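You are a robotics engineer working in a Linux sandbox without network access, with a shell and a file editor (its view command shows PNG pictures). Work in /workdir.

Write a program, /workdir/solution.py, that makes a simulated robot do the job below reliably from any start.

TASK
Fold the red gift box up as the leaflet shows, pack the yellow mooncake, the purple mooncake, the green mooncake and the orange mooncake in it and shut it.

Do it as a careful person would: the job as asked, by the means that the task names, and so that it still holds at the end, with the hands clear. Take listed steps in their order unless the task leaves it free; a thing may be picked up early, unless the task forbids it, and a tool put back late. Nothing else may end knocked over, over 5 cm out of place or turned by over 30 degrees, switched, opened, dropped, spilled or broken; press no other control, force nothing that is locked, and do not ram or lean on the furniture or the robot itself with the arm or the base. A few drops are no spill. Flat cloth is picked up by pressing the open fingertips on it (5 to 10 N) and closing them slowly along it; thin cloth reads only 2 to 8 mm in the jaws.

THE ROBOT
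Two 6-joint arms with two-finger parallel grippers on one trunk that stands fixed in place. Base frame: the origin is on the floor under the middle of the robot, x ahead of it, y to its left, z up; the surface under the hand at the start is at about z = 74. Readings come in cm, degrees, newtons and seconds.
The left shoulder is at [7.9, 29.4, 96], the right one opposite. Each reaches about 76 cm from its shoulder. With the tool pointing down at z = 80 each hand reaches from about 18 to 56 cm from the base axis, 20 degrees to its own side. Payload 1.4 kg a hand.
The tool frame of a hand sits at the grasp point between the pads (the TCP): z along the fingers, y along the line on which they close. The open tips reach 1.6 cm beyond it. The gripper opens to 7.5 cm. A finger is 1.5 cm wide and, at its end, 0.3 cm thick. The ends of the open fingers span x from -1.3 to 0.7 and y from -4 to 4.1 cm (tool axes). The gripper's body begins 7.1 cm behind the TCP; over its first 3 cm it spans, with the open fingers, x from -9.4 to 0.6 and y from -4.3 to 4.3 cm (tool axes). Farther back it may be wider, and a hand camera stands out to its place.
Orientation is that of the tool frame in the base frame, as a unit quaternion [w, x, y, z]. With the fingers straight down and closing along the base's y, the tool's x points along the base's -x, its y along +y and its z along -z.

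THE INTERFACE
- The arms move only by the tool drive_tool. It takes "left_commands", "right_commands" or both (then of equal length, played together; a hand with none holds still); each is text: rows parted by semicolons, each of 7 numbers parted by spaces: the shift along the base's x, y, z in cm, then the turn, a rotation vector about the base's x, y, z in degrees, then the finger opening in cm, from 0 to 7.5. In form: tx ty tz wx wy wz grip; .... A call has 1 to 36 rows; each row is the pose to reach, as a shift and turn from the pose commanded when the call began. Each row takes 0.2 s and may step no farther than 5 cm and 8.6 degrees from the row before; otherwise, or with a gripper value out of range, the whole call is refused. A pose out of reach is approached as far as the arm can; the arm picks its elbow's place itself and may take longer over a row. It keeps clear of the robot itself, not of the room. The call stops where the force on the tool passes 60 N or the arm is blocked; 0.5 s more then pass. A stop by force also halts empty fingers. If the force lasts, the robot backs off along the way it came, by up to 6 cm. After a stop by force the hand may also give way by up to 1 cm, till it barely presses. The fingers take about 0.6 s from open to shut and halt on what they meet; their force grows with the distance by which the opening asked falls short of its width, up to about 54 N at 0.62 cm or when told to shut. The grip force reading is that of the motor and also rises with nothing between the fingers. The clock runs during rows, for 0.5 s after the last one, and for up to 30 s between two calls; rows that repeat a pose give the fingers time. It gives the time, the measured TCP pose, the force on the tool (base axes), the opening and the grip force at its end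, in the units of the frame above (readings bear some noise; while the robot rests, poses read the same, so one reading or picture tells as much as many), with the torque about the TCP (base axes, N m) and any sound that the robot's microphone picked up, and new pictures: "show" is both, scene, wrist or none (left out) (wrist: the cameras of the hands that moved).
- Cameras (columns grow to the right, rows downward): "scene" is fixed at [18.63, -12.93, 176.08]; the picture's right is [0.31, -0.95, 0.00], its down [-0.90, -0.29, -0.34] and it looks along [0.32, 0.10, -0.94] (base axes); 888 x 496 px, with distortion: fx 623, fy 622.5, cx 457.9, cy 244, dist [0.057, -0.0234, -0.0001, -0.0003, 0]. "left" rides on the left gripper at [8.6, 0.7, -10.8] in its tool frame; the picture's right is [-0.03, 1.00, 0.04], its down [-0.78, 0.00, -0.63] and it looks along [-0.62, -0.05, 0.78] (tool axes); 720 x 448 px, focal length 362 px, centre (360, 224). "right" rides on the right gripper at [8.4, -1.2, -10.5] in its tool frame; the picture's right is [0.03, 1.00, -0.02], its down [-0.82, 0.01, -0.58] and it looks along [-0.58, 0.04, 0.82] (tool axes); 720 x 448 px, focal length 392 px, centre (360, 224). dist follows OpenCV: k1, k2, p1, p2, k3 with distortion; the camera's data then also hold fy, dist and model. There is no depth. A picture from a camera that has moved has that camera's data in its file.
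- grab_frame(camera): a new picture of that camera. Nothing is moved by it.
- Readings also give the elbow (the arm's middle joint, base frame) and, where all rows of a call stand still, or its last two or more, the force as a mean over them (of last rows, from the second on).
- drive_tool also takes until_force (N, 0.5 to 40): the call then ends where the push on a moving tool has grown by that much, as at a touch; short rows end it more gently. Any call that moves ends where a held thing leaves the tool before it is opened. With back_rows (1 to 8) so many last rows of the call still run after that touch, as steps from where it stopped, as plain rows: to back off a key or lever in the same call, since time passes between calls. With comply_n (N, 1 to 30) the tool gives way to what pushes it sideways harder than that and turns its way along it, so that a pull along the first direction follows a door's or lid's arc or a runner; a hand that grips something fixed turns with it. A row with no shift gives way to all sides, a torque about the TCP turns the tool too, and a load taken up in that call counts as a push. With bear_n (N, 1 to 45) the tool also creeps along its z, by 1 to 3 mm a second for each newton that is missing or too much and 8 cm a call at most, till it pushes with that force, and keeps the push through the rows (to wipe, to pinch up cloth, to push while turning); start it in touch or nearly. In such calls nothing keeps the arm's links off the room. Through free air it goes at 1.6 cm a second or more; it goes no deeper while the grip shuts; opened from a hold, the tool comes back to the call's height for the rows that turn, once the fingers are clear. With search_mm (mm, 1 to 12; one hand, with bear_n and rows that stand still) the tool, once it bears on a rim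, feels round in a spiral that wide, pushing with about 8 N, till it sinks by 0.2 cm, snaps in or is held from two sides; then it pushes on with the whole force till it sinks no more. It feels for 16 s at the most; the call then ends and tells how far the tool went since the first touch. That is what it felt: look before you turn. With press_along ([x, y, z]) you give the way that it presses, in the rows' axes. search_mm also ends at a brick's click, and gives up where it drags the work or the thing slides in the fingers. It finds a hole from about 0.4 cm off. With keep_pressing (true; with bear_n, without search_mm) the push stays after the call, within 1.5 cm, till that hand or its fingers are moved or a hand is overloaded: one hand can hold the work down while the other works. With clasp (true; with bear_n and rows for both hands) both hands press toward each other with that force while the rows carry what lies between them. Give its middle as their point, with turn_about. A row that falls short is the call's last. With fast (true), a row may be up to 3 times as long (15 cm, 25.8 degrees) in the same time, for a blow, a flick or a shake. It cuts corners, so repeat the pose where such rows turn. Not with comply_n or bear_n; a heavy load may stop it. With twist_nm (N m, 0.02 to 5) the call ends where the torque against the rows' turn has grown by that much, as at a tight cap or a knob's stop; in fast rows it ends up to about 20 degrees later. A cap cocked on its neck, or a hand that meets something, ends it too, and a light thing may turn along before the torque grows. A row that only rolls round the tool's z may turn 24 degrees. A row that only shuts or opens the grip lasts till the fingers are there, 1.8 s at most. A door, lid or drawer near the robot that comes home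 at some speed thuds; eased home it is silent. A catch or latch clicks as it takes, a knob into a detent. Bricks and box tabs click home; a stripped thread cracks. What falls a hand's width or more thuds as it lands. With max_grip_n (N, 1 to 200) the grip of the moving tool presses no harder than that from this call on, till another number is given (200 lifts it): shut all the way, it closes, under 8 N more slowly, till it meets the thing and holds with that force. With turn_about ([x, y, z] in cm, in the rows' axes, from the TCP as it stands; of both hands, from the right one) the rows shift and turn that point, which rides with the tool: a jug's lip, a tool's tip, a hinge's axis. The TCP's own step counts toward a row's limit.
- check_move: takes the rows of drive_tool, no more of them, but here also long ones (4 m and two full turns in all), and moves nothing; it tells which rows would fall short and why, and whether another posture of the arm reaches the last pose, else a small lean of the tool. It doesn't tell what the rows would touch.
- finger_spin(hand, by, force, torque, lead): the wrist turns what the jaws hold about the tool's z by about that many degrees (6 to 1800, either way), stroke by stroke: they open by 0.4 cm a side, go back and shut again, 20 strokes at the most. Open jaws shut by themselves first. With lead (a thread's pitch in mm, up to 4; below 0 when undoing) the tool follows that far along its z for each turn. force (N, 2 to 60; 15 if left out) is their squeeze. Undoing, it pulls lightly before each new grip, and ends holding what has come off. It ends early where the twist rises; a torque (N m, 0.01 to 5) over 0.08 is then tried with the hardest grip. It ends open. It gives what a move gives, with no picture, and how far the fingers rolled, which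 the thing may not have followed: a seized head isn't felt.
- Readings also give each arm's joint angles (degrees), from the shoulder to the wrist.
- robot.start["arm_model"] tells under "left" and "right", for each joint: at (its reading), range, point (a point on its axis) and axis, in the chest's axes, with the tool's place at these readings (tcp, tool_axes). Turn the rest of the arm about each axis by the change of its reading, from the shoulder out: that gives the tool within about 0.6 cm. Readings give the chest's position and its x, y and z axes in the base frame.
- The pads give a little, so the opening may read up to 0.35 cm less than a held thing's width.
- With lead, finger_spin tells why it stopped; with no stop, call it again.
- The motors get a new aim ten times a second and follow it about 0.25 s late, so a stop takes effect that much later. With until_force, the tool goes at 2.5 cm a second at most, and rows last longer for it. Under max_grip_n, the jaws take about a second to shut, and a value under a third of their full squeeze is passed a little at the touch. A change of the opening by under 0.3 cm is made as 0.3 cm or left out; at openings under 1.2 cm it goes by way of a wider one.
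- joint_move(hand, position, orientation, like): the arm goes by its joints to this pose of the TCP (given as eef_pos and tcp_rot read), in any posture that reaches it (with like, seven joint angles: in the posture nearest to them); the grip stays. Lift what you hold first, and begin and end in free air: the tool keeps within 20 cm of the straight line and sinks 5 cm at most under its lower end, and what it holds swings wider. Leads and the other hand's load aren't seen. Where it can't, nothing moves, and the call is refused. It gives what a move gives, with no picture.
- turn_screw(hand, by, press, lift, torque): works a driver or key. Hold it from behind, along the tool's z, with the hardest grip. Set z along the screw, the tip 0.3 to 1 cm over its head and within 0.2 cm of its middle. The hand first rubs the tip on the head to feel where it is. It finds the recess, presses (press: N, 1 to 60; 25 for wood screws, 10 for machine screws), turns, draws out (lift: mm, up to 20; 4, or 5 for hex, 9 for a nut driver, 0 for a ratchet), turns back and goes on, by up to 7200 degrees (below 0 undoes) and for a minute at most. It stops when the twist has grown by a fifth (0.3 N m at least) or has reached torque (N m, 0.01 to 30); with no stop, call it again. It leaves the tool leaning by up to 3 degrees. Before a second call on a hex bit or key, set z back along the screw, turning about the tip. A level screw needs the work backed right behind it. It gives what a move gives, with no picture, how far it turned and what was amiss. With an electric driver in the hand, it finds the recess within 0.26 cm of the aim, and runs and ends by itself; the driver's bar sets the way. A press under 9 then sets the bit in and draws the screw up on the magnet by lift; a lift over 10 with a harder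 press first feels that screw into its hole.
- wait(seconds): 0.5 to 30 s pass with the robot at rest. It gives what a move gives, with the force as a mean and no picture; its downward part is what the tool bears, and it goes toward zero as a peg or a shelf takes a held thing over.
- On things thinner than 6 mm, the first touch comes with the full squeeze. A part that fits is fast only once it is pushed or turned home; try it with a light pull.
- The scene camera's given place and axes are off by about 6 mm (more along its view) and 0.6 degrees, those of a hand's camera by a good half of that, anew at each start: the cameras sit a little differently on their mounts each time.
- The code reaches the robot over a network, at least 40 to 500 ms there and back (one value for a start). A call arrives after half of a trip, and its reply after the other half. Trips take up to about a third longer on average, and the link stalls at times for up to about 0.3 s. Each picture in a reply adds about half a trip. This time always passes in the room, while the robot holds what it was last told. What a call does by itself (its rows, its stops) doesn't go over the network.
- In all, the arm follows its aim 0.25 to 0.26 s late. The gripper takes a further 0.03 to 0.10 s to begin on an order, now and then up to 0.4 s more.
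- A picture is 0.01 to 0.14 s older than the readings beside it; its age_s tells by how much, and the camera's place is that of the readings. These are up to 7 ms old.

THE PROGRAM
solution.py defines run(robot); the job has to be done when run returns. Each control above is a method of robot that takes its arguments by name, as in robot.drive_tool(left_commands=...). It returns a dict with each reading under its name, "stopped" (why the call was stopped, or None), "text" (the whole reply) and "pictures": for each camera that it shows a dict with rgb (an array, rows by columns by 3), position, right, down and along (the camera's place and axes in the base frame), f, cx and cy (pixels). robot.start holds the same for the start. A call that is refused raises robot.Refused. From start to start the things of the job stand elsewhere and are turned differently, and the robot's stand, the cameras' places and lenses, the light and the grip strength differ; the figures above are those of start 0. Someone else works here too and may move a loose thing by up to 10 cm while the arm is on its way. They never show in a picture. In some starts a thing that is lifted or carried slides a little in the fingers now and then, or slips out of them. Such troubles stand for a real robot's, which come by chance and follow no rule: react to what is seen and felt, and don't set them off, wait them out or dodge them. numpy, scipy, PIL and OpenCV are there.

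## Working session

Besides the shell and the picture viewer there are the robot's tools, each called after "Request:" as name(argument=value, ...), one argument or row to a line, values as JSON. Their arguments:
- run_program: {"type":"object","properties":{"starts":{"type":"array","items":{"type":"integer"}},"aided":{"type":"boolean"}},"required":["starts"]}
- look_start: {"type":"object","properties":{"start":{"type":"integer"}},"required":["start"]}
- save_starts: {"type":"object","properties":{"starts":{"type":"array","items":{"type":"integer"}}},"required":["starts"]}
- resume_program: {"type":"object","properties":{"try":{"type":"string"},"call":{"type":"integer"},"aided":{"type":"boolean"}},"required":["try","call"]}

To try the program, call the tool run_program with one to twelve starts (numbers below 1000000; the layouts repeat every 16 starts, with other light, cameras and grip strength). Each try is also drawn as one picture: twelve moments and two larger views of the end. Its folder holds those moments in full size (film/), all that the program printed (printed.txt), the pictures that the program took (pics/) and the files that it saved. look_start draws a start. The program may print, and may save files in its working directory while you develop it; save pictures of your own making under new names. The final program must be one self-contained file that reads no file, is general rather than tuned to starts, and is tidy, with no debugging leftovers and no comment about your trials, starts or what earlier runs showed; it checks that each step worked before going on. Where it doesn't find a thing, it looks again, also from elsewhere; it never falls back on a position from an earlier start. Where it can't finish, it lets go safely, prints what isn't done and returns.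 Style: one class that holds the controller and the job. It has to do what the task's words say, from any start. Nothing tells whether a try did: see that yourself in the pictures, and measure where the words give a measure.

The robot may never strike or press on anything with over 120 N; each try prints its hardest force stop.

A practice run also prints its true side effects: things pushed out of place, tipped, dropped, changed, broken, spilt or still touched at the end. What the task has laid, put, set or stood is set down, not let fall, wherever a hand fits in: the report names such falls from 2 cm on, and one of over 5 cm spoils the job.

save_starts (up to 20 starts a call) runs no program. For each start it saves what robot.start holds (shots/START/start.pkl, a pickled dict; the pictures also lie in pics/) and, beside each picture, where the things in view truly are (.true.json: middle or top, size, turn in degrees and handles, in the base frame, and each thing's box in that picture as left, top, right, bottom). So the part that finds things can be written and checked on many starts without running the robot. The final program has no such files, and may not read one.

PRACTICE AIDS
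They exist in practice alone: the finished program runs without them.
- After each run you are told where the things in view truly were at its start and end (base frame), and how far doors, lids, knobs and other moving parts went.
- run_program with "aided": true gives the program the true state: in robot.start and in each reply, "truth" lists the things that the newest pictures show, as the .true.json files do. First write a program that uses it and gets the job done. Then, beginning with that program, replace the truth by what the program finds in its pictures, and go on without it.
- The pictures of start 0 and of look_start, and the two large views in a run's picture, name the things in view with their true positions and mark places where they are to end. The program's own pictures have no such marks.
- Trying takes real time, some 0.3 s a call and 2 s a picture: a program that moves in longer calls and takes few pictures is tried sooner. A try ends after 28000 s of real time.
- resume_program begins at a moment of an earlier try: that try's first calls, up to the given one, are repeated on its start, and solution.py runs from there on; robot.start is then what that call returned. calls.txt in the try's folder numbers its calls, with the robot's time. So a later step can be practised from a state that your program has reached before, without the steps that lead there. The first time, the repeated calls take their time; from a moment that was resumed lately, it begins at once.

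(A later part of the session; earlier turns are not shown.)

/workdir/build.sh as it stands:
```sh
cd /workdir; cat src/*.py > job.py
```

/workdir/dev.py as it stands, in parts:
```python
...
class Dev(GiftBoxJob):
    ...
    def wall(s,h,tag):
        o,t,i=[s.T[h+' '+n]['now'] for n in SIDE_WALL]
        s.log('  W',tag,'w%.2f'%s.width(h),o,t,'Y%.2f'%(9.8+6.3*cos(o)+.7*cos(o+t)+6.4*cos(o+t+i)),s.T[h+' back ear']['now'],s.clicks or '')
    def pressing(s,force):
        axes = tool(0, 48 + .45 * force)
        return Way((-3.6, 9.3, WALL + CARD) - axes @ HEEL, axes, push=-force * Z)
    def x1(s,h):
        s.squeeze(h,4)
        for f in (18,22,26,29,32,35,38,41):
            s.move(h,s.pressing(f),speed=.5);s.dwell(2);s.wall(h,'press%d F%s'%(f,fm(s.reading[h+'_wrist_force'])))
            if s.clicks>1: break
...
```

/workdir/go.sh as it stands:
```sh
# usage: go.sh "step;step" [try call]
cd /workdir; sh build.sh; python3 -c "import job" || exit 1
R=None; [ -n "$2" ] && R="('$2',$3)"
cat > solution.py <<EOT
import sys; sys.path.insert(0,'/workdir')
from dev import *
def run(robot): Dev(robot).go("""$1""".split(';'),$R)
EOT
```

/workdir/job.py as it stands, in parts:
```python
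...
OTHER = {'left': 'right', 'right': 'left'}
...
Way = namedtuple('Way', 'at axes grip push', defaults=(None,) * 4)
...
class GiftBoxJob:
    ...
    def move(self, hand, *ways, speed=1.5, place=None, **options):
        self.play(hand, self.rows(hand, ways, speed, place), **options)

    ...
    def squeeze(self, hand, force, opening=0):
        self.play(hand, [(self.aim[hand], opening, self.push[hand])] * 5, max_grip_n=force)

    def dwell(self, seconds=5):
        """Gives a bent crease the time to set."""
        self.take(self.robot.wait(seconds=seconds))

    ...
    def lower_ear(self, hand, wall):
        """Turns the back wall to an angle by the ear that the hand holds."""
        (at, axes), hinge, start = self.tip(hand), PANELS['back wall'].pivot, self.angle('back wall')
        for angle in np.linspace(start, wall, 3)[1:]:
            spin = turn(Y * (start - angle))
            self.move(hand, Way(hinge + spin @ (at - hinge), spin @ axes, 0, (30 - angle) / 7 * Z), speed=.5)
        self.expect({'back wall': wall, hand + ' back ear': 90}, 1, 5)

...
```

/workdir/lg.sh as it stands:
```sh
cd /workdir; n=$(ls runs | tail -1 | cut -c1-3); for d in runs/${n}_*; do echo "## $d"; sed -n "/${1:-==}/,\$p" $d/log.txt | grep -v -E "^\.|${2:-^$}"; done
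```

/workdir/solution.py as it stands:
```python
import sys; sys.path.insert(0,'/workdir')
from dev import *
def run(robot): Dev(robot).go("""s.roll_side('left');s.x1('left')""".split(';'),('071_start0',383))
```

```bash
cd /workdir && cat src/c_move.py src/f_main.py dev.py
```

```text
    # ------------------------------------------------------------------------ moving

    def frame(self, hand, place=None):
        """Origin and axes in which a hand's waypoints are given; the right hand's are mirrored."""
        place = self.state if place is None else place
        return np.array(place[:3]), turn(Z * place[3]) * (1, SIDE[hand], 1)

    def tip(self, hand, motors=None, place=None):
        """Where the fingertips are, in the terms of the hand's waypoints."""
        origin, frame = self.frame(hand, place)
        at, axes = true_links(self.state, hand, self.motors(hand) if motors is None else motors)[3]
        return frame.T @ (at - origin), frame.T @ axes * (1, SIDE[hand], 1)

    def solve(self, hand, way, place=None):
        """The motor angles that truly bring the fingertips to a waypoint."""
        origin, frame = self.frame(hand, place)
        error, foot = self.state[ARM[hand]], shoulder(hand)
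        base = turn(error[3:6])
        at = foot + base.T @ (origin + frame @ way.at - foot - error[:3])
        axes = base.T @ (frame @ way.axes * (1, SIDE[hand], 1)) @ turn(-error[12:])
        return solve_arm(hand, at, axes, error[6:12])

    def clearance(self, hand, motors, grip, obstacles, bare=0):
        """The arm's gaps to the cakes and the other arm, the box, the table, the trunk and the leaflet.

        The last `bare` cm of the fingers may touch the box and the table."""
        card, spheres = obstacles
        body = self.body(hand, motors, grip)
        at, radius = body[:, :3], body[:, 3]
        counts = np.r_[np.tile(-FINGER[:, 2] > bare, 2), np.ones(len(body) - 2 * len(FINGER), bool)]
        x, y, z = ((at - self.leaflet[:3]) @ turn(Z * self.leaflet[3])).T
        stand = np.c_[z * sin(LEAFLET_LEAN) - x * cos(LEAFLET_LEAN), np.abs(y) - LEAFLET_HALF,
                      z - LEAFLET_LENGTH * cos(LEAFLET_LEAN)] - 1
        gaps = [(cdist(at, spheres[:, :3]) - spheres[:, 3]).min(1) - radius,
                (card.query(at, distance_upper_bound=12)[0] - radius - CARD)[counts],
                (at[:, 2] - radius - self.state[2])[counts]]
        for outside in (np.maximum(TRUNK[0] - at, at - TRUNK[1]), stand):
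            gaps.append(np.linalg.norm(np.maximum(outside, 0), axis=1) + np.minimum(outside.max(1), 0) - radius)
        gaps[3] = np.r_[gaps[3], (np.linalg.norm(at - shoulder(hand) + 2 * Z, axis=1) - radius - 7)[:-len(UPPER_LINK)]]
        return np.array([gap.min() for gap in gaps])

    def obstacles(self, hand, state=None):
        turns, shifts = panel_frames(self.state if state is None else state)
        card = np.einsum('pij,pj->pi', turns[FACES[0], :, :2], FACES[1]) + shifts[FACES[0]]
        return cKDTree(card), np.vstack([self.body(OTHER[hand]), self.cake_spheres()])

    def room(self, hand, way, obstacles, bare=0, place=None):
        """How freely a hand takes a pose: its least gap, less what it misses the pose by."""
        motors = self.solve(hand, way, place)
        at, axes = self.tip(hand, motors, place)
        miss = 3 * np.linalg.norm(at - way.at) + np.linalg.norm(turn_of(axes @ way.axes.T)) / 5
        return min(self.clearance(hand, motors, way.grip, obstacles, bare).min(), 2) - miss

    def roomiest(self, hand, ways, bare=0, place=None):
        """The first of the poses that leave the most room."""
        obstacles = self.obstacles(hand)
        return max(ways, key=lambda way: round(self.room(hand, way, obstacles, bare, place), 1))

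    def command(self, hand, motors, push):
        """The pose to ask for: beyond the wanted one by what the soft joints stick, sag and bend."""
        slope = jacobian(hand, motors)
        friction = np.array([.3, .3 + .024 * np.linalg.norm(slope[:2, 0]), .9, 1.05, .85, 1])
        bent = np.degrees(slope[:3].T @ (push + .6 * Z) / 100 / STIFFNESS)
        aim = motors + friction * self.drag[hand] + bent + self.trim[hand]
        tip, axes = links(hand, np.clip(aim, LOWEST - 2, HIGHEST + 2))[3]
        return tip - TCP_TO_TIP * axes[:, 2], axes

    def drive(self, hand, poses, **options):
        """One call through as many of the poses as it takes; tells how many are done and why it ended early."""
        origin, axes = self.commanded[hand]
        path, (at, spin) = [], self.commanded[hand]
        for i, (goal, goal_spin, grip) in enumerate(poses[:36]):
            shift, swing = goal - at, turn_of(goal_spin @ spin.T)
            count = 1 + int(max(np.linalg.norm(shift) / 4.8, np.linalg.norm(swing) / 8.4))
            path += [(at + shift * t, turn(swing * t) @ spin, grip, int(i + t)) for t in np.arange(1, count + 1) / count]
            at, spin = goal, goal_spin
        path = path[:36]
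        text = ';'.join(' '.join(f'{number:.3f}' for number in (*(at - origin), *turn_of(spin @ axes.T), grip))
                        for at, spin, grip, _ in path)
        self.take(self.robot.drive_tool(**{hand + '_commands': text}, **options))
        why = self.reading['stopped'] or ''.join(self.reading[key] for key in self.reading if 'out of reach' in key)
        if not why:
            self.commanded[hand] = path[-1][:2]
            return path[-1][3], ''
        self.commanded[hand] = self.read_tcp(hand)
        self.adrift.add(hand)
        row = re.search(r'row (\d+)', why)
        return path[min(int(row[1]), len(path)) - 1][3] if row else 0, why

    def play(self, hand, rows, **options):
        """Drives a hand through rows of motor angles, opening and push (base axes)."""
        poses = []
        for motors, grip, push in rows:
            self.drag[hand] = np.clip(self.drag[hand] + (motors - self.aim[hand]) / .4, -1, 1)
            self.aim[hand], self.grip[hand], self.push[hand] = motors, grip, push
            poses.append((*self.command(hand, motors, push), grip))
        stops = 0
        while poses:
            done, why = self.drive(hand, poses, **options)
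            poses, stops = poses[done:], stops + bool(why)
            if stops > 3 or (self.reading['stopped'] and 'left the tool' not in why):
                self.aim[hand], self.push[hand] = self.motors(hand), np.zeros(3)
                raise Unfinished(f'the {hand} hand was stopped: {why}')

    def settle(self, hand):
        """Takes up, in free air, what the joints have stayed off their aim."""
        for _ in range(4):
            miss = self.aim[hand] - self.motors(hand)
            if np.linalg.norm(jacobian(hand, self.aim[hand])[:3] @ np.radians(miss)) < .12:
                break
            drag = np.where(np.abs(miss) > .12, np.sign(miss), self.drag[hand])
            self.trim[hand] += np.clip(miss, -1, 1) * np.where(drag * self.drag[hand] > .6, .6, -.4)
            self.drag[hand] = np.where(drag * self.drag[hand] > .6, self.drag[hand], .8 * drag)
            self.play(hand, [(self.aim[hand], self.grip[hand], self.push[hand])])

    def regain(self, hand):
        """After a stop the robot's commanded pose is unknown; a move by the joints sets it anew."""
        at, axes = self.command(hand, self.aim[hand], np.zeros(3))
        x, y, z, w = Rotation.from_matrix(axes).as_quat()
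        self.reading = self.robot.joint_move(hand=hand, position=at.tolist(), orientation=[w, x, y, z],
                                             like=self.reading[hand + '_joint angles'])
        self.commanded[hand] = at, axes
        self.adrift.discard(hand)

    def rows(self, hand, ways, speed=1.5, place=None):
        """Rows along straight lines through the waypoints, at `speed` cm a row."""
        frame = self.frame(hand, place)[1]
        last = Way(*self.tip(hand, self.aim[hand], place), self.grip[hand], frame.T @ self.push[hand])
        rows = []
        for way in ways:
            way = Way(*(old if new is None else np.asarray(new, float) for old, new in zip(last, way)))
            shift, spin, gain = way.at - last.at, turn_of(way.axes @ last.axes.T), way.push - last.push
            count = 1 + int(max(np.linalg.norm(shift) / speed, np.linalg.norm(spin) / 6,
                                np.linalg.norm(gain) / 3, abs(way.grip - last.grip) / 2 / speed))
            for t in np.arange(1, count + 1) / count:
                motors = self.solve(hand, Way(last.at + shift * t, turn(spin * t) @ last.axes), place)
                rows.append((motors, last.grip + (way.grip - last.grip) * t, frame @ (last.push + gain * t)))
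            last = way
        return rows

    def move(self, hand, *ways, speed=1.5, place=None, **options):
        self.play(hand, self.rows(hand, ways, speed, place), **options)

    def follow(self, hand, ways):
        """Pushes card along the waypoints, step by step, and harder by as much as the fingertips lag."""
        extra = 0
        for way in ways:
            along = way.push / (np.linalg.norm(way.push) + 1e-9)
            self.move(hand, way._replace(push=way.push + extra * along), speed=.7)
            slope = jacobian(hand, self.aim[hand])[:3].T @ self.frame(hand)[1] @ along
            lag = (self.tip(hand, self.aim[hand])[0] - self.tip(hand)[0]) @ along
            extra = np.clip(extra + .8 * lag / max(.3, (slope ** 2 / STIFFNESS).sum() / 100), -2, 5)

    @staticmethod
    def sweep(hand, stops):
        """Evenly spaced motor angles through the stops."""
        path = []
        for a, b in zip(stops, stops[1:]):
            rate = jacobian(hand, (a + b) / 2) @ np.radians(b - a)
            count = 1 + int(max(np.linalg.norm(rate[:3]) / 2.5, np.degrees(np.linalg.norm(rate[3:])) / 7,
                                np.abs(b - a).max() / 8))
            path += list(np.linspace(a, b, count + 1)[1:])
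        return path

    def route(self, hand, goal, grip):
        """Motor angles through free air to the goal, and the least gaps once the hand is under way."""
        obstacles = self.obstacles(hand)
        ends, grips = (self.aim[hand], goal), (self.grip[hand], grip)
        poses = [links(hand, end)[3] for end in ends]
        wanted = [min(2, self.clearance(hand, *end, obstacles).min()) for end in zip(ends, grips)]
        chance = np.random.default_rng(0)
        best = None
        for attempt in range(60):
            lift = Z * (2 + attempt % 5 * 4) + chance.normal(size=(2, 3)) * min(attempt // 5 * 2, 7)
            vias = [solve_arm(hand, at + by, axes) for (at, axes), by in zip(poses, lift)] if attempt else []
            path = self.sweep(hand, [ends[0], *vias, ends[1]])
            path = [(motors, grips[2 * i + 2 > len(path)]) for i, motors in enumerate(path)]
            gaps = np.array([self.clearance(hand, *row, obstacles) for row in path])
            steps = np.arange(len(path))
            short = np.minimum(2, np.minimum(wanted[0] + .3 * steps, wanted[1] + .3 * steps[::-1])) - gaps.min(1)
            cost = (np.maximum(short, 0) ** 2).sum() + .02 * len(path)
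            if best is None or cost < best[0]:
                best = cost, path, gaps[len(path) // 3:].min(0)
            if short.max() < .3:
                break
        return best[1:]

    def travel(self, hand, way, place=None):
        """Brings the hand to a waypoint, round whatever stands between; an idle other hand makes way."""
        grip, goal = self.grip[hand] if way.grip is None else way.grip, self.solve(hand, way, place)
        self.idle.discard(hand)
        path, gaps = self.route(hand, goal, grip)
        if gaps[0] < 1.7 and OTHER[hand] in self.idle:
            self.park(OTHER[hand])
            path, gaps = self.route(hand, goal, grip)
        if gaps[[0, 2, 3]].min() < -1:
            raise Unfinished(f'the {hand} hand has no free way')
        self.trim[hand] = np.zeros(6)
        self.play(hand, [(*row, np.zeros(3)) for row in path])
        if hand in self.adrift:
            self.regain(hand)

    # ------------------------------------------------------------------------ the job

    def until(self, aim, done, action, tries=3):
        """Repeats an action until its aim is met."""
        for attempt in range(tries):
            if done():
                return
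            action(attempt)
        if not done():
            raise Unfinished(f'could not {aim}')

    def bend(self, panel, least, action):
        self.until('fold the ' + panel, lambda: self.angle(panel) > least, action)

    def bench(self):
        """The place for the box at which both hands reach all round it."""
        def cost(place):
            corners = self.on_table(place[:3] + np.array([(-12.7, 12, 0), (-12.7, -12, 0), (-5, 24, 0), (-5, -24, 0),
                                                          (21, 10, 0), (21, -10, 0)]) @ turn(Z * place[3]).T)[:, 0]
            return (np.sum(((place - (44, 0, place[2], 0)) / (2, 4, 1, 7)) ** 2) + np.linalg.norm(place[:2] - self.state[:2]) / 5
                    + max(0, self.table_front - corners.min()) ** 2 / 4 + max(0, corners.max()) ** 2 / 4)

        return min((np.array([x, y, self.state[2], heading]) for x in range(40, 50) for y in range(-8, 9, 2)
                    for heading in range(-15, 16, 3)), key=cost)

    def make_room(self):
        for name in CAKE_HUES:
            self.locate(name)
        boxes = self.state[:4].copy(), self.bench()
        for name in sorted(self.cakes, key=lambda name: -self.clear_by(self.cakes[name], boxes)):
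            self.set_aside(name, boxes)

    def fold_end_walls(self):
        self.expect()
        self.inspect('left', 'back wall')
        hand = self.first = max(SIDE, key=self.wing_room)
        self.bend('back wall', 25, lambda attempt: self.lift_back_wall(hand))
        self.bend('back wall', 55, lambda attempt: self.push_back_wall(hand))
        bench = self.bench()
        self.until('slide the box into reach', lambda: (np.abs(self.state[:4] - bench) < (2, 3, 9, 7)).all(),
                   lambda attempt: self.slide_box(hand, bench[[0, 1, 3]]), 5)
        self.bend('front wall', 75, lambda attempt: self.push_front_wall('left'))

    def wing_room(self, hand):
        obstacles = self.obstacles(hand)[0], np.array([[0, 0, 0, 0]])
        ways = [Way(np.array([20, 11, 0]), tool(0, 28, inward), 7) for inward in (5, -48)]
        ways += [self.on_wing(78 * t, 42, 1.8, 0, 95 * t) for t in (0, .5, 1)]
        return sum(self.room(hand, way, obstacles, 9) for way in ways)

    def fold_ears(self):
        for hand in SIDE:
            self.bend(hand + ' inner wall', 10, lambda attempt: self.lever(hand, hand + ' inner wall', (-1, 16.8), 6.1, tool(0, 25)))
        for hand in (OTHER[self.first], self.first):
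            self.hold_floor(OTHER[hand])
            for wall in END:
                self.bend(f'{hand} {wall} ear', 75, lambda attempt: self.fold_ear(hand, wall))
            if hand != self.first:
                self.let_up(OTHER[hand])

    def fold_side_walls(self):
        first, second = self.first, OTHER[self.first]
        self.bend(first + ' outer wall', 35, lambda attempt: self.raise_side(first))
        self.true_wall(first, 'front')
        self.let_up(second)
        self.inspect(first, first + ' outer wall')
        self.hold_ear(second)
        self.roll_side(first)
        self.latch(first)
        self.move(second, Way(push=0 * Z), Way(grip=2), Way())
        at, axes = self.tip(second)
        self.move(second, Way(at - 3 * axes[:, 2] + 4 * Z))
        self.inspect(second, second + ' outer wall')
        self.bend(second + ' outer wall', 35, lambda attempt: self.raise_side(second))
        self.roll_side(second)
        self.latch(second)
        for hand in SIDE:
            self.let_go(hand, 2.5, (-3, 0, 8))
        self.expect({'lid': 0})
        self.inspect(first, 'lid')

    def latch(self, hand):
        if not self.seat_tabs(hand):
            raise Unfinished(f'the tabs of the {hand} wall did not click')
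        self.squeeze(hand, 30)
        angles = dict(zip([f'{hand} {name}' for name in (*SIDE_WALL, 'front ear', 'back ear')] + ['front wall'],
                          (89.6, 87, 93, 89.6, 89.6, 89.5)))
        self.locked |= set(angles)
        self.expect(angles, 1, .5)

    def pack_cakes(self):
        waiting = list(CAKE_HUES)
        for end, side in ((1, 1), (1, -1), (-1, 1), (-1, -1)):
            name = max(waiting, key=lambda name: side * np.sign(self.cakes[name][1]) * 50 + end * self.cakes[name][0])
            if not any(self.pack(name, end, side) for _ in range(4)):
                raise Unfinished(f'the {name} mooncake keeps slipping')
            waiting.remove(name)

    def fold_lid_flaps(self):
        for hand in SIDE:
            self.expect()
            self.inspect(hand, 'lid')
            self.hold_wall(OTHER[hand])
            self.expect()
            self.inspect(hand, 'lid')
            self.bend('tuck flap', 50, lambda attempt: (self.twist(hand, 'tuck flap'), self.inspect(hand, 'tuck flap', 'lid')))
            self.bend(hand + ' lid wing', 90, lambda attempt: self.fold_wing(hand))
            self.let_go(OTHER[hand], 3, (-2, 0, 5))

    def close_box(self):
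        self.expect()
        self.inspect('left', 'lid')
        self.shut_lid('right')

    def run(self):
        steps = {'find the blank': self.survey, 'find the mooncakes and make room': self.make_room,
                 'stand the front and back walls up': self.fold_end_walls, 'turn the ears in': self.fold_ears,
                 'roll the side walls over': self.fold_side_walls, 'pack the mooncakes': self.pack_cakes,
                 'fold the wings and the tuck': self.fold_lid_flaps, 'shut the lid': self.close_box}
        try:
            for aim, step in list(steps.items()):
                step()
                del steps[aim]
        except (Unfinished, self.robot.Refused) as trouble:
            print(f'Stopped, as {trouble}. Not done: {"; ".join(steps)}.')
        for hand in SIDE:
            self.park(hand)


def run(robot):
    GiftBoxJob(robot).run()
from job import *
import pickle,time,os,sys,traceback,shutil
np.set_printoptions(suppress=True,linewidth=220,precision=1)
def fm(v): return ','.join('%.1f'%x for x in v)
def ab(n): return ''.join(x[0] for x in n.split()) if n!='lid' else 'lid'
class Spy:
    def __init__(s,robot,job): s.robot=robot;s.job=job;s.start=robot.start;s.Refused=robot.Refused
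    def __getattr__(s,n):
        f=getattr(s.robot,n)
        def g(**k):
            s.job.n+=1;r=f(**k);s.job.note(r);return r
        return g
class Dev(GiftBoxJob):
    def __init__(s,robot):
        s.n=0;s.T={};s.fresh={};s.f=open('log.txt','w');s.nobs=0
        super().__init__(Spy(robot,s));s.note(robot.start);shutil.copy('/workdir/job.py','job_used.py')
    def log(s,*a): print(*a,file=s.f,flush=True)
    def note(s,r):
        for e in r.get('truth') or []:
            n=e['name'].replace('red gift box ','');s.T[n]=e;s.fresh[n]=s.n
        ex={k:v for k,v in r.items() if not k.startswith(('left_','right_','chest','stopped in')) and 'allow a turn' not in k and k not in('text','t','truth','pictures','arm_model') and v}
        if ex: s.log('   !!',ex)
        elif re.search('click|thud|crack|sound|heard',r.get('text','')): s.log('   !! snd',re.findall('.{0,30}(?:click|thud|crack).{0,30}',r['text']))
    def tru(s,since,changed=False):
        o=[];last=s.__dict__.setdefault('last',{})
        for n,e in s.T.items():
            if s.fresh[n]<since: continue
            if 'now' in e: v='%s=%.0f'%(ab(n),e['now']);key=np.array([e['now']/2.])
            elif n=='red gift box': v='box(%.1f %.1f %.1f %d t%d)'%(*e['centre'],e['yaw']+90,e['tilt']);key=np.r_[np.array(e['centre'])*4,e['yaw']/1.5,e['tilt']/1.5]
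            elif 'cake' in n: v='%s(%.1f %.1f %.1f %d t%d)'%(n[:3],*e['centre'],e['yaw'],e['tilt']);key=np.r_[np.array(e['centre'])*4,e['yaw']/2,e['tilt']/2]
            else: continue
            if n not in last or np.abs(key-last[n]).max()>=1:
                if n in last or 'now' not in e or abs(e['now'])>2: o.append(v)
                last[n]=key
        return ' '.join(o)
    def play(s,hand,rws,**k):
        rows={hand:rws}
        who=[f.name for f in traceback.extract_stack() if f.name not in('play','move','<lambda>')][-1];info=[]
        for h,R in rows.items():
            ob=s.obstacles(h);c=np.min([s.clearance(h,m,g,ob,0 if who=='travel' else 9) for m,g,_ in R[::2]+R[-1:]],0);M=np.array([m for m,_,_ in R])
            lim=''.join(str(i+1) for i in np.flatnonzero(((M<=LOWEST+.01)|(M>=HIGHEST-.01)).any(0)))
            info.append(' '.join('%s:%.1f'%(n,v) for n,v in zip(('arm','card','table','trunk','leaf'),c) if v<(.5 if n!='card' or who=='travel' else -9))+(' LIM'+lim if lim else ''))
        try: super().play(hand,rws,**k)
        finally:
            for h,i in zip(rows,info):
                open('joints.txt','a').write(' '.join(map(str,[s.n,who,h,*s.aim[h].round(2),*s.motors(h).round(2),*s.drag[h].round(2),*s.push[h].round(1)]))+'\n')
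                p=s.tip(h)[0];e=p-s.tip(h,s.aim[h])[0];t=s.tru(s.n);dull=who in('travel','let_up','hold_down') and not i and not t and np.abs(e).max()<1.3
                s.log('%s%3d %s'%('.' if dull else ' ',s.n,who[:9]),h[0],fm(p),'e',fm(e),'w%.1f'%s.width(h),'F%.1f'%np.linalg.norm(s.push[h]) if who=='follow' else '',i,t)
    def view(s,*a):
        v=super().view(*a);t=s.tru(s.n)
        if t: s.log(' %3d view'%s.n,t)
        return v
    def observe(s,*cams,views=()):
        n0=s.n;views=list(views)+[s.view(c) for c in cams];t=time.process_time()
        pickle.dump(dict(state=s.state.copy(),doubt=s.doubt.copy(),T={k:v for k,v in s.T.items() if s.fresh[k]>=n0},reading={k:v for k,v in s.reading.items() if k!='pictures'},cakes=s.cakes,red_level=s.red_level,
            views=[(v.camera,dict(v.picture,rgb=cv2.imencode('.jpg',v.picture['rgb'],[1,97,cv2.IMWRITE_JPEG_SAMPLING_FACTOR,cv2.IMWRITE_JPEG_SAMPLING_FACTOR_444])[1])) for v in views]),open('obs%03d.pkl'%s.n,'wb'))
        r=super().observe(views=views);b=s.T.get('red gift box');sd=np.sqrt(np.diag(s.doubt))
        d=s.state[:4]-(np.r_[b['centre'][:2],b['centre'][2]-.15,b['yaw']+90] if b else 0)
        s.log(' %3d OBS %s %.2f'%(s.n,''.join(v.camera[0] for v in views),r),fm(d),*['%s=%.0f%s%s'%(ab(n),s.angle(n),'?' if sd[i]>4 else '','(%.0f)'%s.T[n]['now'] if s.fresh.get(n,-1)>=n0 and abs(s.T[n]['now']-s.angle(n))>3 else '') for n,i in CREASE.items() if abs(s.angle(n))>3 or (s.fresh.get(n,-1)>=n0 and abs(s.T[n]['now'])>3)],'%.1fs'%(time.process_time()-t))
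        s.mark()
        return r
    def go(s,steps,resume=None):
        if resume:
            d=pickle.load(open('/workdir/runs/%s/at%03d.pkl'%resume,'rb'));d.pop('T');d.pop('fresh');s.__dict__.update(d)
        for st in steps:
            s.log('==',st,'from call',s.n,'t',s.reading['t'])
            try: exec(st,globals(),dict(s=s))
            except Exception: s.log('EXC',repr(sys.exc_info()[1]),[(f.name,f.lineno) for f in traceback.extract_tb(sys.exc_info()[2])][2:]);break
            s.mark()
    def mark(s):
        pickle.dump({k:v for k,v in s.__dict__.items() if k not in('robot','f','reading')},open('at%03d.pkl'%s.n,'wb'))
    def measure(s,view,place):
        r=super().measure(view,place);T=[(np.linalg.norm(place[:2]-e['centre'][:2]),k,e) for k,e in s.T.items() if 'cake' in k]
        if T: d,k,e=min(T,key=lambda t:t[0]);s.log(' %3d MEAS'%s.n,k[:3],'d%.1f'%d,'%.2f err %s y%.0f sz%.1f h%d'%(r.score,fm(r.place[:2]-e['centre'][:2]),wrap(r.place[3]-e['yaw'],90),r.size-e['size'][0],r.hue) if r else 'NONE')
        return r
    def until(s,aim,*a):
        s.log('--',aim,s.n);s.mark();super().until(aim,*a)
    def wall(s,h,tag):
        o,t,i=[s.T[h+' '+n]['now'] for n in SIDE_WALL]
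        s.log('  W',tag,'w%.2f'%s.width(h),o,t,'Y%.2f'%(9.8+6.3*cos(o)+.7*cos(o+t)+6.4*cos(o+t+i)),s.T[h+' back ear']['now'],s.clicks or '')
    def pressing(s,force):
        axes = tool(0, 48 + .45 * force)
        return Way((-3.6, 9.3, WALL + CARD) - axes @ HEEL, axes, push=-force * Z)
    def x1(s,h):
        s.squeeze(h,4)
        for f in (18,22,26,29,32,35,38,41):
            s.move(h,s.pressing(f),speed=.5);s.dwell(2);s.wall(h,'press%d F%s'%(f,fm(s.reading[h+'_wrist_force'])))
            if s.clicks>1: break
ALL='s.survey();s.make_room();s.fold_end_walls();s.fold_ears();s.fold_side_walls();s.pack_cakes();s.fold_lid_flaps();s.close_box()'
```

```bash
cd /workdir && sed -i 's/np.hstack(\[np.vstack(t) for t in T\])/np.vstack(T[0]+T[1])/' t16.py && python3 t16.py 2>&1 | tail -3
```

```text
(no output)
```

View /workdir/v/m.png

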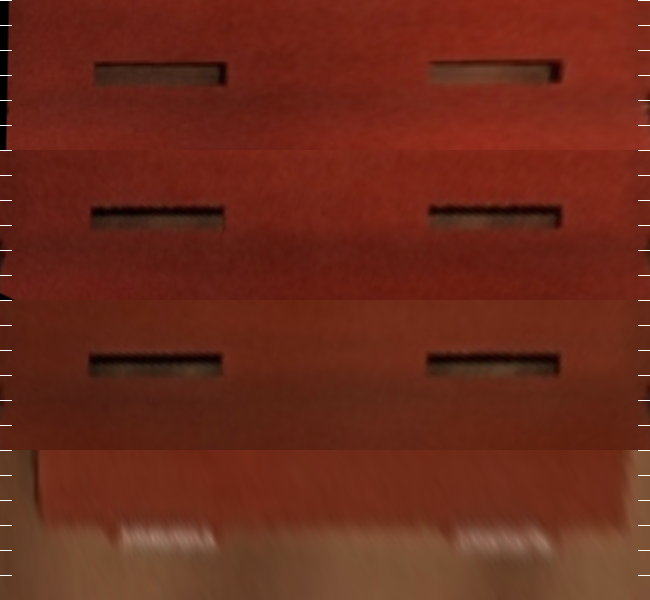

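```bash
cd /workdir && ls runs | tail -15 && sed -n '/^ *38[0-9] /,/^ *5[0-3][0-9] /p' runs/071_start0/log.txt | cut -c1-150 | head -130
```

```text
061_start0
062_start0
063_start0
064_start0
065_start0
066_start0
067_start0
068_start0
069_start0
070_start0
071_start0
072_start0
073_start0
074_start0
075_start0
 380 lower_ear r 3.0,10.4,3.9 e -0.9,0.5,-0.2 w0.2   bw=72
.381 travel l -5.0,19.2,16.2 e -0.0,0.1,0.0 w7.4   
 383 OBS ls 0.92 -0.1,-0.7,-0.3,-0.2 fw=92 bw=70 lfe=88 lbe=87 llw=25 low=44 lwt=3? liw=22? rfe=88? rbe=90? riw=22 0.3s
.384 travel l 0.2,22.3,8.4 e -0.3,-0.2,-0.4 w5.9   
 385 roll_side l 0.2,20.1,6.5 e -0.3,-0.3,-0.3 w5.9   
 386 settle l 0.5,20.5,6.6 e -0.0,0.0,-0.2 w5.9   
 387 settle l 0.6,20.6,6.8 e 0.1,0.1,-0.0 w5.9   
 388 settle l 0.7,20.6,7.0 e 0.2,0.1,0.2 w5.9   
 389 settle l 0.5,20.5,6.8 e 0.0,0.1,0.1 w5.9   
 390 roll_side l 1.6,9.5,9.0 e 0.6,0.2,0.4 w5.9   lbe=91 liw=33 lwt=7 low=90
 391 roll_side l 2.7,8.2,8.3 e 1.0,0.2,0.9 w5.9   liw=45 lwt=12
 392 roll_side l 3.3,7.6,7.3 e 1.1,-0.1,1.2 w5.9   liw=60
 393 roll_side l 2.7,7.7,4.5 e -0.1,0.1,-0.4 w5.4   liw=100
 394 lower_ear r 2.9,9.6,3.4 e -0.1,0.0,0.0 w0.2   liw=103
 395 lower_ear r 2.2,9.5,2.7 e -0.3,0.0,-0.0 w0.2   liw=108 lwt=10 low=88 llw=-3
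 396 roll_side l 2.5,8.0,3.0 e -0.3,0.0,-0.4 w4.4   bw=92 liw=126
 397 roll_side l 2.5,8.5,2.0 e -0.3,-0.1,-0.5 w3.2   liw=140 lwt=12 low=90
 398 roll_side l 2.5,8.8,1.8 e -0.3,-0.3,-0.4 w2.5   liw=135 lwt=25
 399 squeeze l 2.5,8.9,1.8 e -0.3,-0.2,-0.4 w2.3   liw=132 lwt=30
 400 squeeze l 2.5,9.4,1.6 e -0.3,0.3,-0.6 w1.0   liw=126 lwt=51
 401 squeeze l 2.5,9.4,1.6 e -0.3,0.3,-0.6 w1.0   liw=123 lwt=55
 402 seat_tabs l 2.4,9.7,1.2 e -1.6,0.4,-1.0 w0.9  table:0.2 liw=118 lwt=62
 403 squeeze l 2.4,9.6,1.2 e -1.5,0.3,-1.0 w0.9  table:0.2 liw=113 lwt=67 llw=7
 404 squeeze l 2.4,9.6,1.2 e -1.6,0.3,-1.0 w0.9  table:0.2 
 406 squeeze l 2.4,9.6,1.3 e -1.5,0.3,-1.0 w0.9  table:0.2 
 407 seat_tabs l 2.4,9.5,1.2 e -1.6,0.2,-1.2 w0.9  table:0.1 
 408 squeeze l 2.4,9.4,1.2 e -1.6,0.1,-1.2 w0.9  table:0.1 
 409 squeeze l 2.4,9.5,1.2 e -1.6,0.2,-1.1 w0.9  table:0.1 
 411 squeeze l 2.4,9.5,1.2 e -1.6,0.2,-1.1 w0.9  table:0.1 liw=110 lwt=70
 412 seat_tabs l 2.4,9.5,1.2 e -1.7,0.2,-1.3 w0.9  table:-0.1 
 413 squeeze l 2.4,9.5,1.2 e -1.7,0.2,-1.3 w0.9  table:-0.1 
 414 squeeze l 2.4,9.5,1.2 e -1.7,0.2,-1.3 w0.9  table:-0.1 
 416 squeeze l 2.4,9.5,1.2 e -1.7,0.2,-1.3 w0.9  table:-0.1 
 417 seat_tabs l 2.3,9.5,1.1 e -1.8,0.2,-1.4 w0.9  table:-0.1 
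 418 squeeze l 2.4,9.5,1.2 e -1.7,0.2,-1.4 w0.9  table:-0.1 
 419 squeeze l 2.4,9.4,1.2 e -1.7,0.1,-1.4 w0.9  table:-0.1 
 421 squeeze l 2.4,9.4,1.2 e -1.7,0.1,-1.4 w0.9  table:-0.1 
 422 seat_tabs l 2.4,9.4,1.2 e -1.8,0.1,-1.4 w0.9  table:-0.2 
 423 squeeze l 2.4,9.4,1.2 e -1.7,0.1,-1.4 w0.9  table:-0.2 
 424 squeeze l 2.4,9.4,1.2 e -1.7,0.1,-1.4 w0.9  table:-0.2 
 426 squeeze l 2.4,9.4,1.3 e -1.7,0.1,-1.4 w0.9  table:-0.2 
 427 seat_tabs l 2.4,9.4,1.3 e -1.7,0.1,-1.4 w0.9  table:-0.2 
 428 squeeze l 2.4,9.4,1.2 e -1.7,0.1,-1.4 w0.9  table:-0.2 
 429 squeeze l 2.4,9.4,1.2 e -1.7,0.1,-1.4 w0.9  table:-0.2 
 431 squeeze l 2.4,9.4,1.2 e -1.7,0.1,-1.4 w0.9  table:-0.2 
 432 seat_tabs l 2.4,9.4,1.2 e -1.7,0.1,-1.4 w0.9  table:-0.2 
 433 squeeze l 2.4,9.3,1.2 e -1.7,0.0,-1.4 w0.9  table:-0.2 
 434 squeeze l 2.5,9.4,1.3 e -1.7,0.1,-1.3 w0.9  table:-0.2 
 437 seat_tabs l 3.7,9.2,2.4 e 0.5,-0.1,1.1 w3.5  table:-0.0 liw=104 lwt=65
 439 squeeze l 3.7,9.4,2.3 e 0.4,0.1,1.1 w1.2   liw=111
 441 squeeze l 3.8,9.5,2.4 e 0.5,0.2,1.1 w0.9   liw=114
 442 fold_side r 2.6,9.5,3.1 e 0.1,-0.1,0.4 w2.0   rbe=85
 443 fold_side r 0.7,9.4,9.1 e 0.4,-0.1,0.2 w2.0   
.444 travel r -4.6,19.8,14.2 e 0.3,-0.1,0.3 w7.5   
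 446 OBS rs 0.87 -0.1,-0.5,-0.2,0.1 fw=89 bw=89 lfe=90 lbe=90 llw=15(7) low=90 lwt=87(66) liw=93(114) rfe=86 rbe=83 riw=22 0.4s
-- fold the right outer wall 446
.447 travel r -1.5,22.2,4.1 e -0.5,0.2,-0.5 w4.0   
 448 raise_sid r -1.1,22.0,1.5 e -0.1,-0.1,-0.1 w4.0   
 449 settle r -0.9,21.8,1.7 e 0.1,-0.2,0.1 w4.0   
 450 settle r -0.9,21.9,1.6 e 0.1,-0.1,0.1 w4.0   
 451 settle r -1.0,22.0,1.6 e 0.0,-0.1,0.0 w4.0   
 453 raise_sid r -0.9,5.2,12.1 e 0.1,0.0,-0.1 w4.0   box(46.2 2.3 74.3 -10 t0) bw=85 rwt=7 riw=34
 455 raise_sid r -1.0,16.1,9.5 e -0.0,0.2,-0.3 w4.0   row=49 rwt=1 riw=23
 456 raise_sid r -0.6,18.0,13.8 e 0.4,-0.1,0.3 w4.0   
 459 OBS rls 0.86 0.1,-0.5,-0.4,0.6 fw=89 bw=81 lfe=90 lbe=90 llw=8 low=90 lwt=87(65) liw=93(115) rfe=87 rbe=86 row=47 rwt=8?(1) riw=19?(23) 0.5s
.460 travel r -0.1,21.8,8.7 e -0.6,-0.0,-0.6 w6.0   
 461 roll_side r -0.1,19.8,6.8 e -0.6,-0.1,-0.5 w6.0   
 462 settle r 0.6,19.9,7.5 e 0.1,-0.0,0.2 w6.0   
 463 settle r 0.9,19.8,7.8 e 0.4,-0.0,0.5 w6.0   
 464 settle r 0.8,19.8,7.6 e 0.3,-0.1,0.3 w6.0   
 465 settle r 0.7,19.8,7.4 e 0.2,-0.0,0.1 w6.0   
 466 roll_side r 1.6,9.3,9.0 e 0.6,-0.1,0.3 w6.0   rbe=90 row=90 rwt=7 riw=34
 467 roll_side r 2.5,7.9,8.2 e 0.8,-0.2,0.9 w6.0   rwt=13 riw=46 liw=116
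 468 roll_side r 3.4,7.4,7.3 e 1.2,-0.3,1.3 w6.0   riw=58
 469 roll_side r 3.0,7.6,4.7 e 0.2,0.0,-0.2 w5.4   rfe=90 riw=99
 470 roll_side r 2.6,7.9,3.0 e -0.2,-0.1,-0.4 w4.5   row=88 riw=124
 471 roll_side r 2.5,8.3,2.3 e -0.3,-0.2,-0.2 w3.1   row=90 rwt=17 riw=134
 472 roll_side r 2.5,8.8,1.9 e -0.3,-0.3,-0.2 w2.0   rwt=36 riw=128
 473 squeeze r 2.6,9.2,1.8 e -0.2,0.1,-0.4 w1.2   rwt=52 riw=124
 474 squeeze r 2.5,9.3,1.7 e -0.3,0.3,-0.5 w0.9   rwt=57 riw=122
 475 squeeze r 2.5,9.3,1.7 e -0.3,0.3,-0.5 w0.9   
 476 seat_tabs r 1.9,9.9,1.2 e -2.0,0.6,-1.1 w0.8  table:0.2 box(46.4 2.3 74.6 -10 t4) rwt=59 lwt=63
 477 squeeze r 2.0,9.9,1.2 e -2.0,0.6,-1.0 w0.8  table:0.2 riw=119
 478 squeeze r 2.2,9.8,1.3 e -1.7,0.5,-1.0 w0.9  table:0.2 rwt=70 riw=110
 480 squeeze r 2.5,9.7,1.3 e -1.5,0.4,-1.0 w0.9  table:0.2 box(46.3 2.5 74.3 -8 t1)
 481 seat_tabs r 2.5,9.7,1.2 e -1.5,0.4,-1.1 w0.9  table:0.1 
 482 squeeze r 2.5,9.7,1.2 e -1.5,0.4,-1.2 w0.8  table:0.1 
   !! {'heard': 'click, click'}
 483 squeeze r 2.6,9.7,1.2 e -1.4,0.4,-1.1 w0.9  table:0.1 rwt=80 riw=100
 486 seat_tabs r 3.4,9.0,1.7 e 0.1,-0.3,0.4 w3.5  table:0.3 rwt=87 riw=92 liw=118
 488 squeeze r 3.4,9.3,1.6 e 0.1,0.0,0.4 w1.0   
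 490 squeeze r 3.4,9.3,1.6 e 0.1,0.0,0.3 w0.9   
 491 let_go l 0.7,9.6,11.0 e 0.4,-0.2,0.6 w2.5   box(46.3 2.8 74.3 -8 t0) lbe=87 liw=77 lwt=40
 492 let_go r 0.3,9.2,9.7 e -0.1,0.1,0.1 w2.5   
.493 travel l 2.6,9.8,24.2 e 0.8,-0.0,0.4 w7.5   
 495 view bw=87
 495 OBS ls 0.77 -0.4,-0.5,-0.3,-0.4 fw=89 bw=82(87) lid=5(-1) lfe=90 lbe=90 llw=8 low=90 lwt=87 liw=93 rfe=90 rbe=90 row=89 rwt=87 riw=93 0.1s
== s.pack_cakes() from call 495 t 875.6
.496 travel l -7.5,36.4,10.8 e -0.1,0.1,-0.1 w7.5   
 497 MEAS gre d0.4 0.65 err 0.8,0.4 y-0 sz0.1 h109
.498 travel l -0.2,39.8,6.2 e 0.3,-0.1,-0.0 w7.5   
 499 settle l -0.2,40.1,6.4 e 0.3,0.2,0.2 w7.5   
 500 settle l -0.6,40.0,6.2 e -0.1,0.1,-0.0 w7.5   
```

```bash
cd /workdir && python3 - <<'E'
import re
s=open('dev.py').read()
s=s.replace("s.T[h+' back ear']['now'],s.clicks or '')","s.T[h+' back ear']['now'],'fw',s.T['front wall']['now'],'bw',s.T['back wall']['now'],s.n-s.fresh['front wall'],s.n-s.fresh['back wall'],s.clicks or '')")
a=s.index("    def x1(");b=s.index("ALL=")
s=s[:a]+'''    def x1(s,h):
        s.clicks=0;s.squeeze(h,4);o=OTHER[h]
        s.move(h,s.pressing(20),speed=.5);s.dwell(2);s.wall(h,'press')
        s.squeeze(h,45);s.squeeze(h,4);s.dwell(2);s.wall(h,'sq')
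        for a in (88,85,82):
            s.lower_ear(o,a);s.move(o,Way(push=0*Z));s.dwell(2);s.wall(h,'ear%d'%a)
        s.move(o, Way(push=0 * Z), Way(grip=2), Way());s.dwell(2);s.wall(h,'free')
        for i in range(3):
            s.squeeze(h,45);s.wall(h,'hard');s.squeeze(h,4);s.dwell(2);s.wall(h,'sq')
        cv2.imwrite('l.png',s.robot.grab_frame(camera='left')['pictures']['left']['rgb'][...,::-1]);cv2.imwrite('r.png',s.robot.grab_frame(camera='right')['pictures']['right']['rgb'][...,::-1])
'''+s[b:]
open('dev.py','w').write(s)
E
sh go.sh "s.roll_side('left');s.x1('left')" 071_start0 383
```

```text
(no output)
```

Request:
resume_program(
  try="071_start0",
  call=383,
  aided=true,
)

```text
start 0: the program ran to its end; ended at 743 s after 48 calls; force stops 0; side effects: moon box left side is still touched; moon box left inner is still touched; moon box left roll is still touched; picture: runs/076_start0/film.png
truly, at the start (base frame, cm): red gift box middle [41.1, 4.8, 74.2], turned -88.0 degrees; yellow mooncake middle [48.2, 31.4, 75.2], turned -49.0 degrees; red gift box inside top [41.5, 4.8, 74.3], turned -88.0 degrees; purple mooncake middle [59.1, -26.0, 75.2], turned -62.0 degrees; green mooncake middle [50.6, 41.9, 75.2], turned 158.0 degrees; orange mooncake middle [30.7, -20.9, 75.2], turned 83.0 degrees; red gift box right front ear middle [32.0, -7.8, 74.2], turned to -0.0 degrees (shut 90.0, open 0.0); red gift box front wall middle [31.6, 4.5, 74.2], turned to 0.0 degrees (shut 90.0, open 0.0); red gift box left front ear middle [31.3, 16.9, 74.2], turned to -0.0 degrees (shut 90.0, open 0.0); red gift box left wall top middle [40.6, 21.3, 74.2], turned to 0.0 degrees (shut 90.0, open 0.0); red gift box left outer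 wall middle [40.7, 17.8, 74.2], turned to 0.0 degrees (shut 90.0, open 0.0); red gift box left inner wall middle [40.5, 24.7, 74.2], turned to 0.0 degrees (shut 90.0, open 0.0); red gift box right outer wall middle [41.5, -8.2, 74.2], turned to 0.0 degrees (shut 90.0, open 0.0); red gift box right wall top middle [41.6, -11.7, 74.2], turned to 0.0 degrees (shut 90.0, open 0.0); red gift box right inner wall middle [41.7, -15.1, 74.2], turned to 0.0 degrees (shut 90.0, open 0.0); red gift box left back ear middle [50.1, 17.4, 74.2], turned to 0.0 degrees (shut 90.0, open 0.0)
truly, at the end (base frame, cm): red gift box middle [45.9, 2.5, 74.2], turned -101.0 degrees; yellow mooncake middle [40.6, 49.4, 75.2], turned -60.0 degrees; red gift box inside top [46.3, 2.4, 74.3], turned -101.0 degrees; purple mooncake middle [45.5, -42.8, 75.2], turned -109.0 degrees; green mooncake middle [50.6, 41.9, 75.2], turned 158.0 degrees; orange mooncake middle [55.0, -33.6, 75.2], turned -5.0 degrees; red gift box right back ear middle [47.6, -7.7, 77.4], turned to 87.4 degrees (shut 90.0, open 0.0); red gift box left inner wall middle [47.7, 11.5, 77.5], turned to 100.3 degrees (shut 90.0, open 0.0); red gift box left outer wall middle [47.8, 12.1, 77.4], turned to 90.2 degrees (shut 90.0, open 0.0); red gift box left wall top middle [47.7, 11.8, 80.6], turned to 80.0 degrees (shut 90.0, open 0.0); red gift box left front ear middle [44.3, 12.5, 77.2], turned to 89.7 degrees (shut 90.0, open 0.0); red gift box right front ear middle [40.6, -6.3, 77.2], turned to 86.8 degrees (shut 90.0, open 0.0); red gift box right outer wall middle [43.3, -10.3, 74.2], turned to 0.1 degrees (shut 90.0, open 0.0); red gift box right wall top middle [42.7, -13.7, 74.2], turned to 0.7 degrees (shut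 90.0, open 0.0); red gift box right lid wing middle [50.8, -9.8, 86.8], turned to 0.4 degrees (shut 90.0, open 0.0); red gift box back wall middle [52.3, 1.2, 77.4], turned to 86.7 degrees (shut 90.0, open 0.0)
truly, parts that move: red gift box right front ear turns from 90 (shut) to 0 (open) degrees: -0 at the start, -0 to 86.9 on the way, 86.8 at the end; red gift box front wall turns from 90 (shut) to 0 (open) degrees: 0 at the start, 0 to 92.1 on the way, 92.1 at the end; red gift box left front ear turns from 90 (shut) to 0 (open) degrees: -0 at the start, -0 to 90.1 on the way, 89.7 at the end; red gift box left wall top turns from 90 (shut) to 0 (open) degrees: 0 at the start, 0 to 80 on the way, 80 at the end; red gift box left outer wall turns from 90 (shut) to 0 (open) degrees: 0 at the start, 0 to 90.6 on the way, 90.2 at the end; red gift box left inner wall turns from 90 (shut) to 0 (open) degrees: 0 at the start, 0 to 140.7 on the way, 100.3 at the end; red gift box right outer wall turns from 90 (shut) to 0 (open) degrees: 0 at the start, 0 to 0.1 on the way, 0.1 at the end; red gift box right wall top turns from 90 (shut) to 0 (open) degrees: 0 at the start, 0 to 0.7 on the way, 0.7 at the end
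```

```bash
cd /workdir && sh lg.sh "== s.x1" | grep -E " W |!!|EXC" | cut -c1-150 | head -40
```

```text
  W press w0.88 90.1 68.2 Y9.15 89.7 fw 92.1 bw 91.5 403 4 
  W sq w0.86 90.1 68.1 Y9.15 89.7 fw 92.1 bw 91.5 406 7 
  W ear88 w0.86 90.1 68.1 Y9.15 89.7 fw 92.1 bw 91.5 410 11 
  W ear85 w0.86 90.1 68.2 Y9.15 89.7 fw 92.1 bw 91.5 414 15 
  W ear82 w0.86 90.1 68.3 Y9.16 89.7 fw 92.1 bw 91.5 418 19 
  W free w0.86 90.1 68.3 Y9.16 89.7 fw 92.1 bw 91.5 420 21 
  W hard w0.86 90.1 68.3 Y9.15 89.7 fw 92.1 bw 91.5 421 22 
  W sq w0.94 89.9 70.5 Y9.15 89.6 fw 92.1 bw 91.5 423 24 
  W hard w0.86 90.0 70.2 Y9.15 89.6 fw 92.1 bw 91.5 424 25 
  W sq w0.94 89.9 70.8 Y9.15 89.6 fw 92.1 bw 91.5 426 27 
  W hard w0.86 90.2 70.2 Y9.15 89.8 fw 92.1 bw 91.5 427 28 
   !! {'heard': 'click, click'}
  W sq w0.96 90.2 80.0 Y9.14 89.7 fw 92.1 bw 91.5 429 30 2
```

```bash
cd /workdir && for r in 072 073 074 075; do echo "# $r"; grep -E " W " runs/${r}_start0/log.txt | cut -c5-70 | paste - - | head -14; done; for r in 065 066; do echo "# $r"; grep -B14 -A2 "click" runs/${r}_start0/log.txt | grep -E "=|click" | cut -c1-120 | head -30; done
```

```text
# 072
set 1.6 w1.66 90.2 55.3 117.2 89.8 89.8 0	press w1.64 89.3 73.3 98.1 89.6 89.6 0
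dwell w1.56 89.3 73.4 98.5 89.6 89.6 0	set 1.4 w1.27 89.8 69.4 106.6 89.6 89.6 0
press w1.25 89.7 70.0 106.1 89.6 89.6 0	dwell w1.25 89.7 69.9 106.2 89.6 89.6 0
set 1.3 w1.17 90.0 67.8 109.5 89.6 89.6 0	press w1.14 89.8 69.8 107.6 89.6 89.6 0
dwell w1.17 89.8 69.7 107.7 89.6 89.6 0	set 1.2 w1.27 89.9 67.1 109.3 89.6 89.6 0
press w1.30 89.8 69.6 109.0 89.6 89.6 0	dwell w1.30 89.8 69.7 108.9 89.6 89.6 0
set 1.1 w1.09 89.9 67.6 110.3 89.6 89.6 0	press w1.09 89.9 69.5 108.7 89.6 89.6 0
dwell w1.07 89.9 69.5 108.7 89.6 89.6 0	set 1.0 w1.12 89.9 66.5 111.0 89.6 89.6 0
press w0.99 90.0 69.0 110.1 89.6 89.6 0	dwell w0.99 89.9 69.8 109.2 89.6 89.6 0
set 0.9 w0.91 90.1 67.6 112.3 89.7 89.7 0	press w0.94 90.0 68.4 111.6 89.6 89.6 0
dwell w0.91 90.0 69.3 110.7 89.6 89.6 0	
# 073
set w1.61 90.2 54.4 Y8.48 89.8 	press w1.59 89.3 73.1 Y8.24 89.6 
sq3 w1.48 89.4 72.9 Y8.33 89.6 	dwell w1.48 89.4 72.8 Y8.33 89.6 
set w1.69 89.6 67.3 Y8.27 89.6 	press w1.69 89.5 71.5 Y8.51 89.6 
sq5 w1.35 89.6 71.1 Y8.51 89.6 	dwell w1.35 89.6 71.1 Y8.53 89.6 
set w1.69 89.5 66.8 Y8.22 89.6 	press w1.59 89.6 70.6 Y8.67 89.6 
sq7 w0.96 89.9 69.3 Y9.03 89.6 	dwell w0.91 90.0 69.6 Y9.14 89.6 
# 074
press w0.96 90.0 69.4 Y9.13 89.6 	in1 w0.96 89.9 69.9 Y9.11 89.6 
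in3 w0.96 89.9 70.0 Y9.10 89.6 	in4 w0.99 89.9 70.1 Y9.06 89.6 
in6 w0.99 89.9 70.2 Y9.05 89.6 	in8 w1.01 89.9 70.3 Y9.03 89.6 
in4 w0.99 89.9 70.5 Y9.05 89.6 	in0 w0.96 89.9 70.5 Y9.08 89.6 
# 075
press18 F-2.8,1.6,31.3 w0.86 90.1 67.8 Y9.15 89.7 	press22 F1.3,-2.7,37.8 w0.86 90.0 68.9 Y9.15 89.6 
press26 F2.9,-2.2,43.1 w0.86 89.9 70.0 Y9.14 89.6 	
# 065
== s.squeeze('left',35) from call 305 t 589.5
== s.t3() from call 306 t 591.4
== s.squeeze('left',8) from call 309 t 595.0
 310 squeeze l 2.3,9.6,1.2 e -1.8,0.3,-1.0 w0.9  table:0.2 liw=108 lwt=72
== s.t3() from call 310 t 597.0
 312 view liw=102 lwt=78
== s.squeeze('left',55) from call 313 t 600.6
== s.t3() from call 314 t 602.5
== s.squeeze('left',4) from call 317 t 606.1
   !! {'heard': 'click, click'}
 318 squeeze l 2.3,9.5,1.1 e -1.8,0.2,-1.1 w1.0  table:0.2 liw=100 lwt=80 bw=87
== s.t3() from call 318 t 608.0
# 066
== s.t3('left') from call 281 t 551.8
 282 squeeze l 2.5,9.3,1.7 e -0.3,0.2,-0.4 w1.0   liw=122 lwt=56
 283 seat_tabs l 2.1,9.4,1.1 e -1.9,0.1,-1.2 w1.0  table:0.2 liw=112 rbe=88 lwt=68 llw=6
 287 squeeze l 2.2,9.4,1.1 e -1.7,0.1,-1.1 w0.9  table:0.2 liw=110 lwt=70
   !! {'heard': 'click, click'}
 290 squeeze l 2.2,9.5,1.0 e -1.8,0.2,-1.3 w1.0  table:0.1 liw=95 lwt=85
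 293 seat_tabs l 3.5,9.0,1.9 e 0.2,-0.3,0.7 w3.5  table:0.3 liw=92 lwt=87
 320 roll_side r 1.5,9.3,9.0 e 0.4,-0.0,0.4 w6.0   row=90 rwt=6 riw=32
 321 roll_side r 2.4,7.9,8.2 e 0.7,-0.1,0.8 w6.0   rwt=12 riw=44
 322 roll_side r 3.3,7.3,7.3 e 1.0,-0.4,1.3 w6.0   riw=57
 323 roll_side r 2.7,7.6,4.6 e -0.1,-0.0,-0.2 w5.4   rfe=90 riw=98
 324 roll_side r 2.4,7.9,3.0 e -0.4,-0.1,-0.4 w4.5   row=87 riw=124
 325 roll_side r 2.4,8.2,2.1 e -0.4,-0.3,-0.4 w3.1   row=90 riw=140
 326 roll_side r 2.4,8.6,1.9 e -0.4,-0.5,-0.2 w2.2   rwt=29 riw=133
 327 squeeze r 2.4,8.9,1.9 e -0.4,-0.2,-0.3 w1.7   rwt=41 riw=128
 328 squeeze r 2.4,9.3,1.7 e -0.4,0.3,-0.5 w0.9   rwt=57 riw=122
== s.t3('right') from call 328 t 644.3
 329 squeeze r 2.4,9.2,1.7 e -0.4,0.2,-0.4 w0.9   rwt=59 riw=120
   !! {'heard': 'click, click'}
 330 seat_tabs r 2.1,9.6,0.9 e -1.8,0.3,-1.4 w0.9  table:0.2 rwt=87 riw=94
 331 squeeze r 2.2,9.6,0.9 e -1.7,0.3,-1.3 w0.9  table:0.2 rwt=90 riw=91
```

```bash
cd /workdir && python3 - <<'E'
s=open('dev.py').read()
s=s.replace(",'fw',s.T['front wall']['now'],'bw',s.T['back wall']['now'],s.n-s.fresh['front wall'],s.n-s.fresh['back wall']",",s.T['red gift box']['tilt']")
a=s.index("    def x1(");b=s.index("ALL=")
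s=s[:a]+'''    def x1(s,h):
        s.clicks=0
        for f in (14,17,20,23):
            s.squeeze(h,7)
            s.move(h,s.pressing(f),speed=.5);s.wall(h,'press%d'%f)
            s.squeeze(h,45);s.wall(h,'hard')
            s.squeeze(h,45,1.3);s.wall(h,'open')
            if s.clicks>1: break
            s.move(h,s.pressing(4),speed=.5)
'''+s[b:]
open('dev.py','w').write(s)
E
sh go.sh "s.roll_side('left');s.x1('left')" 071_start0 383
```

```text
(no output)
```

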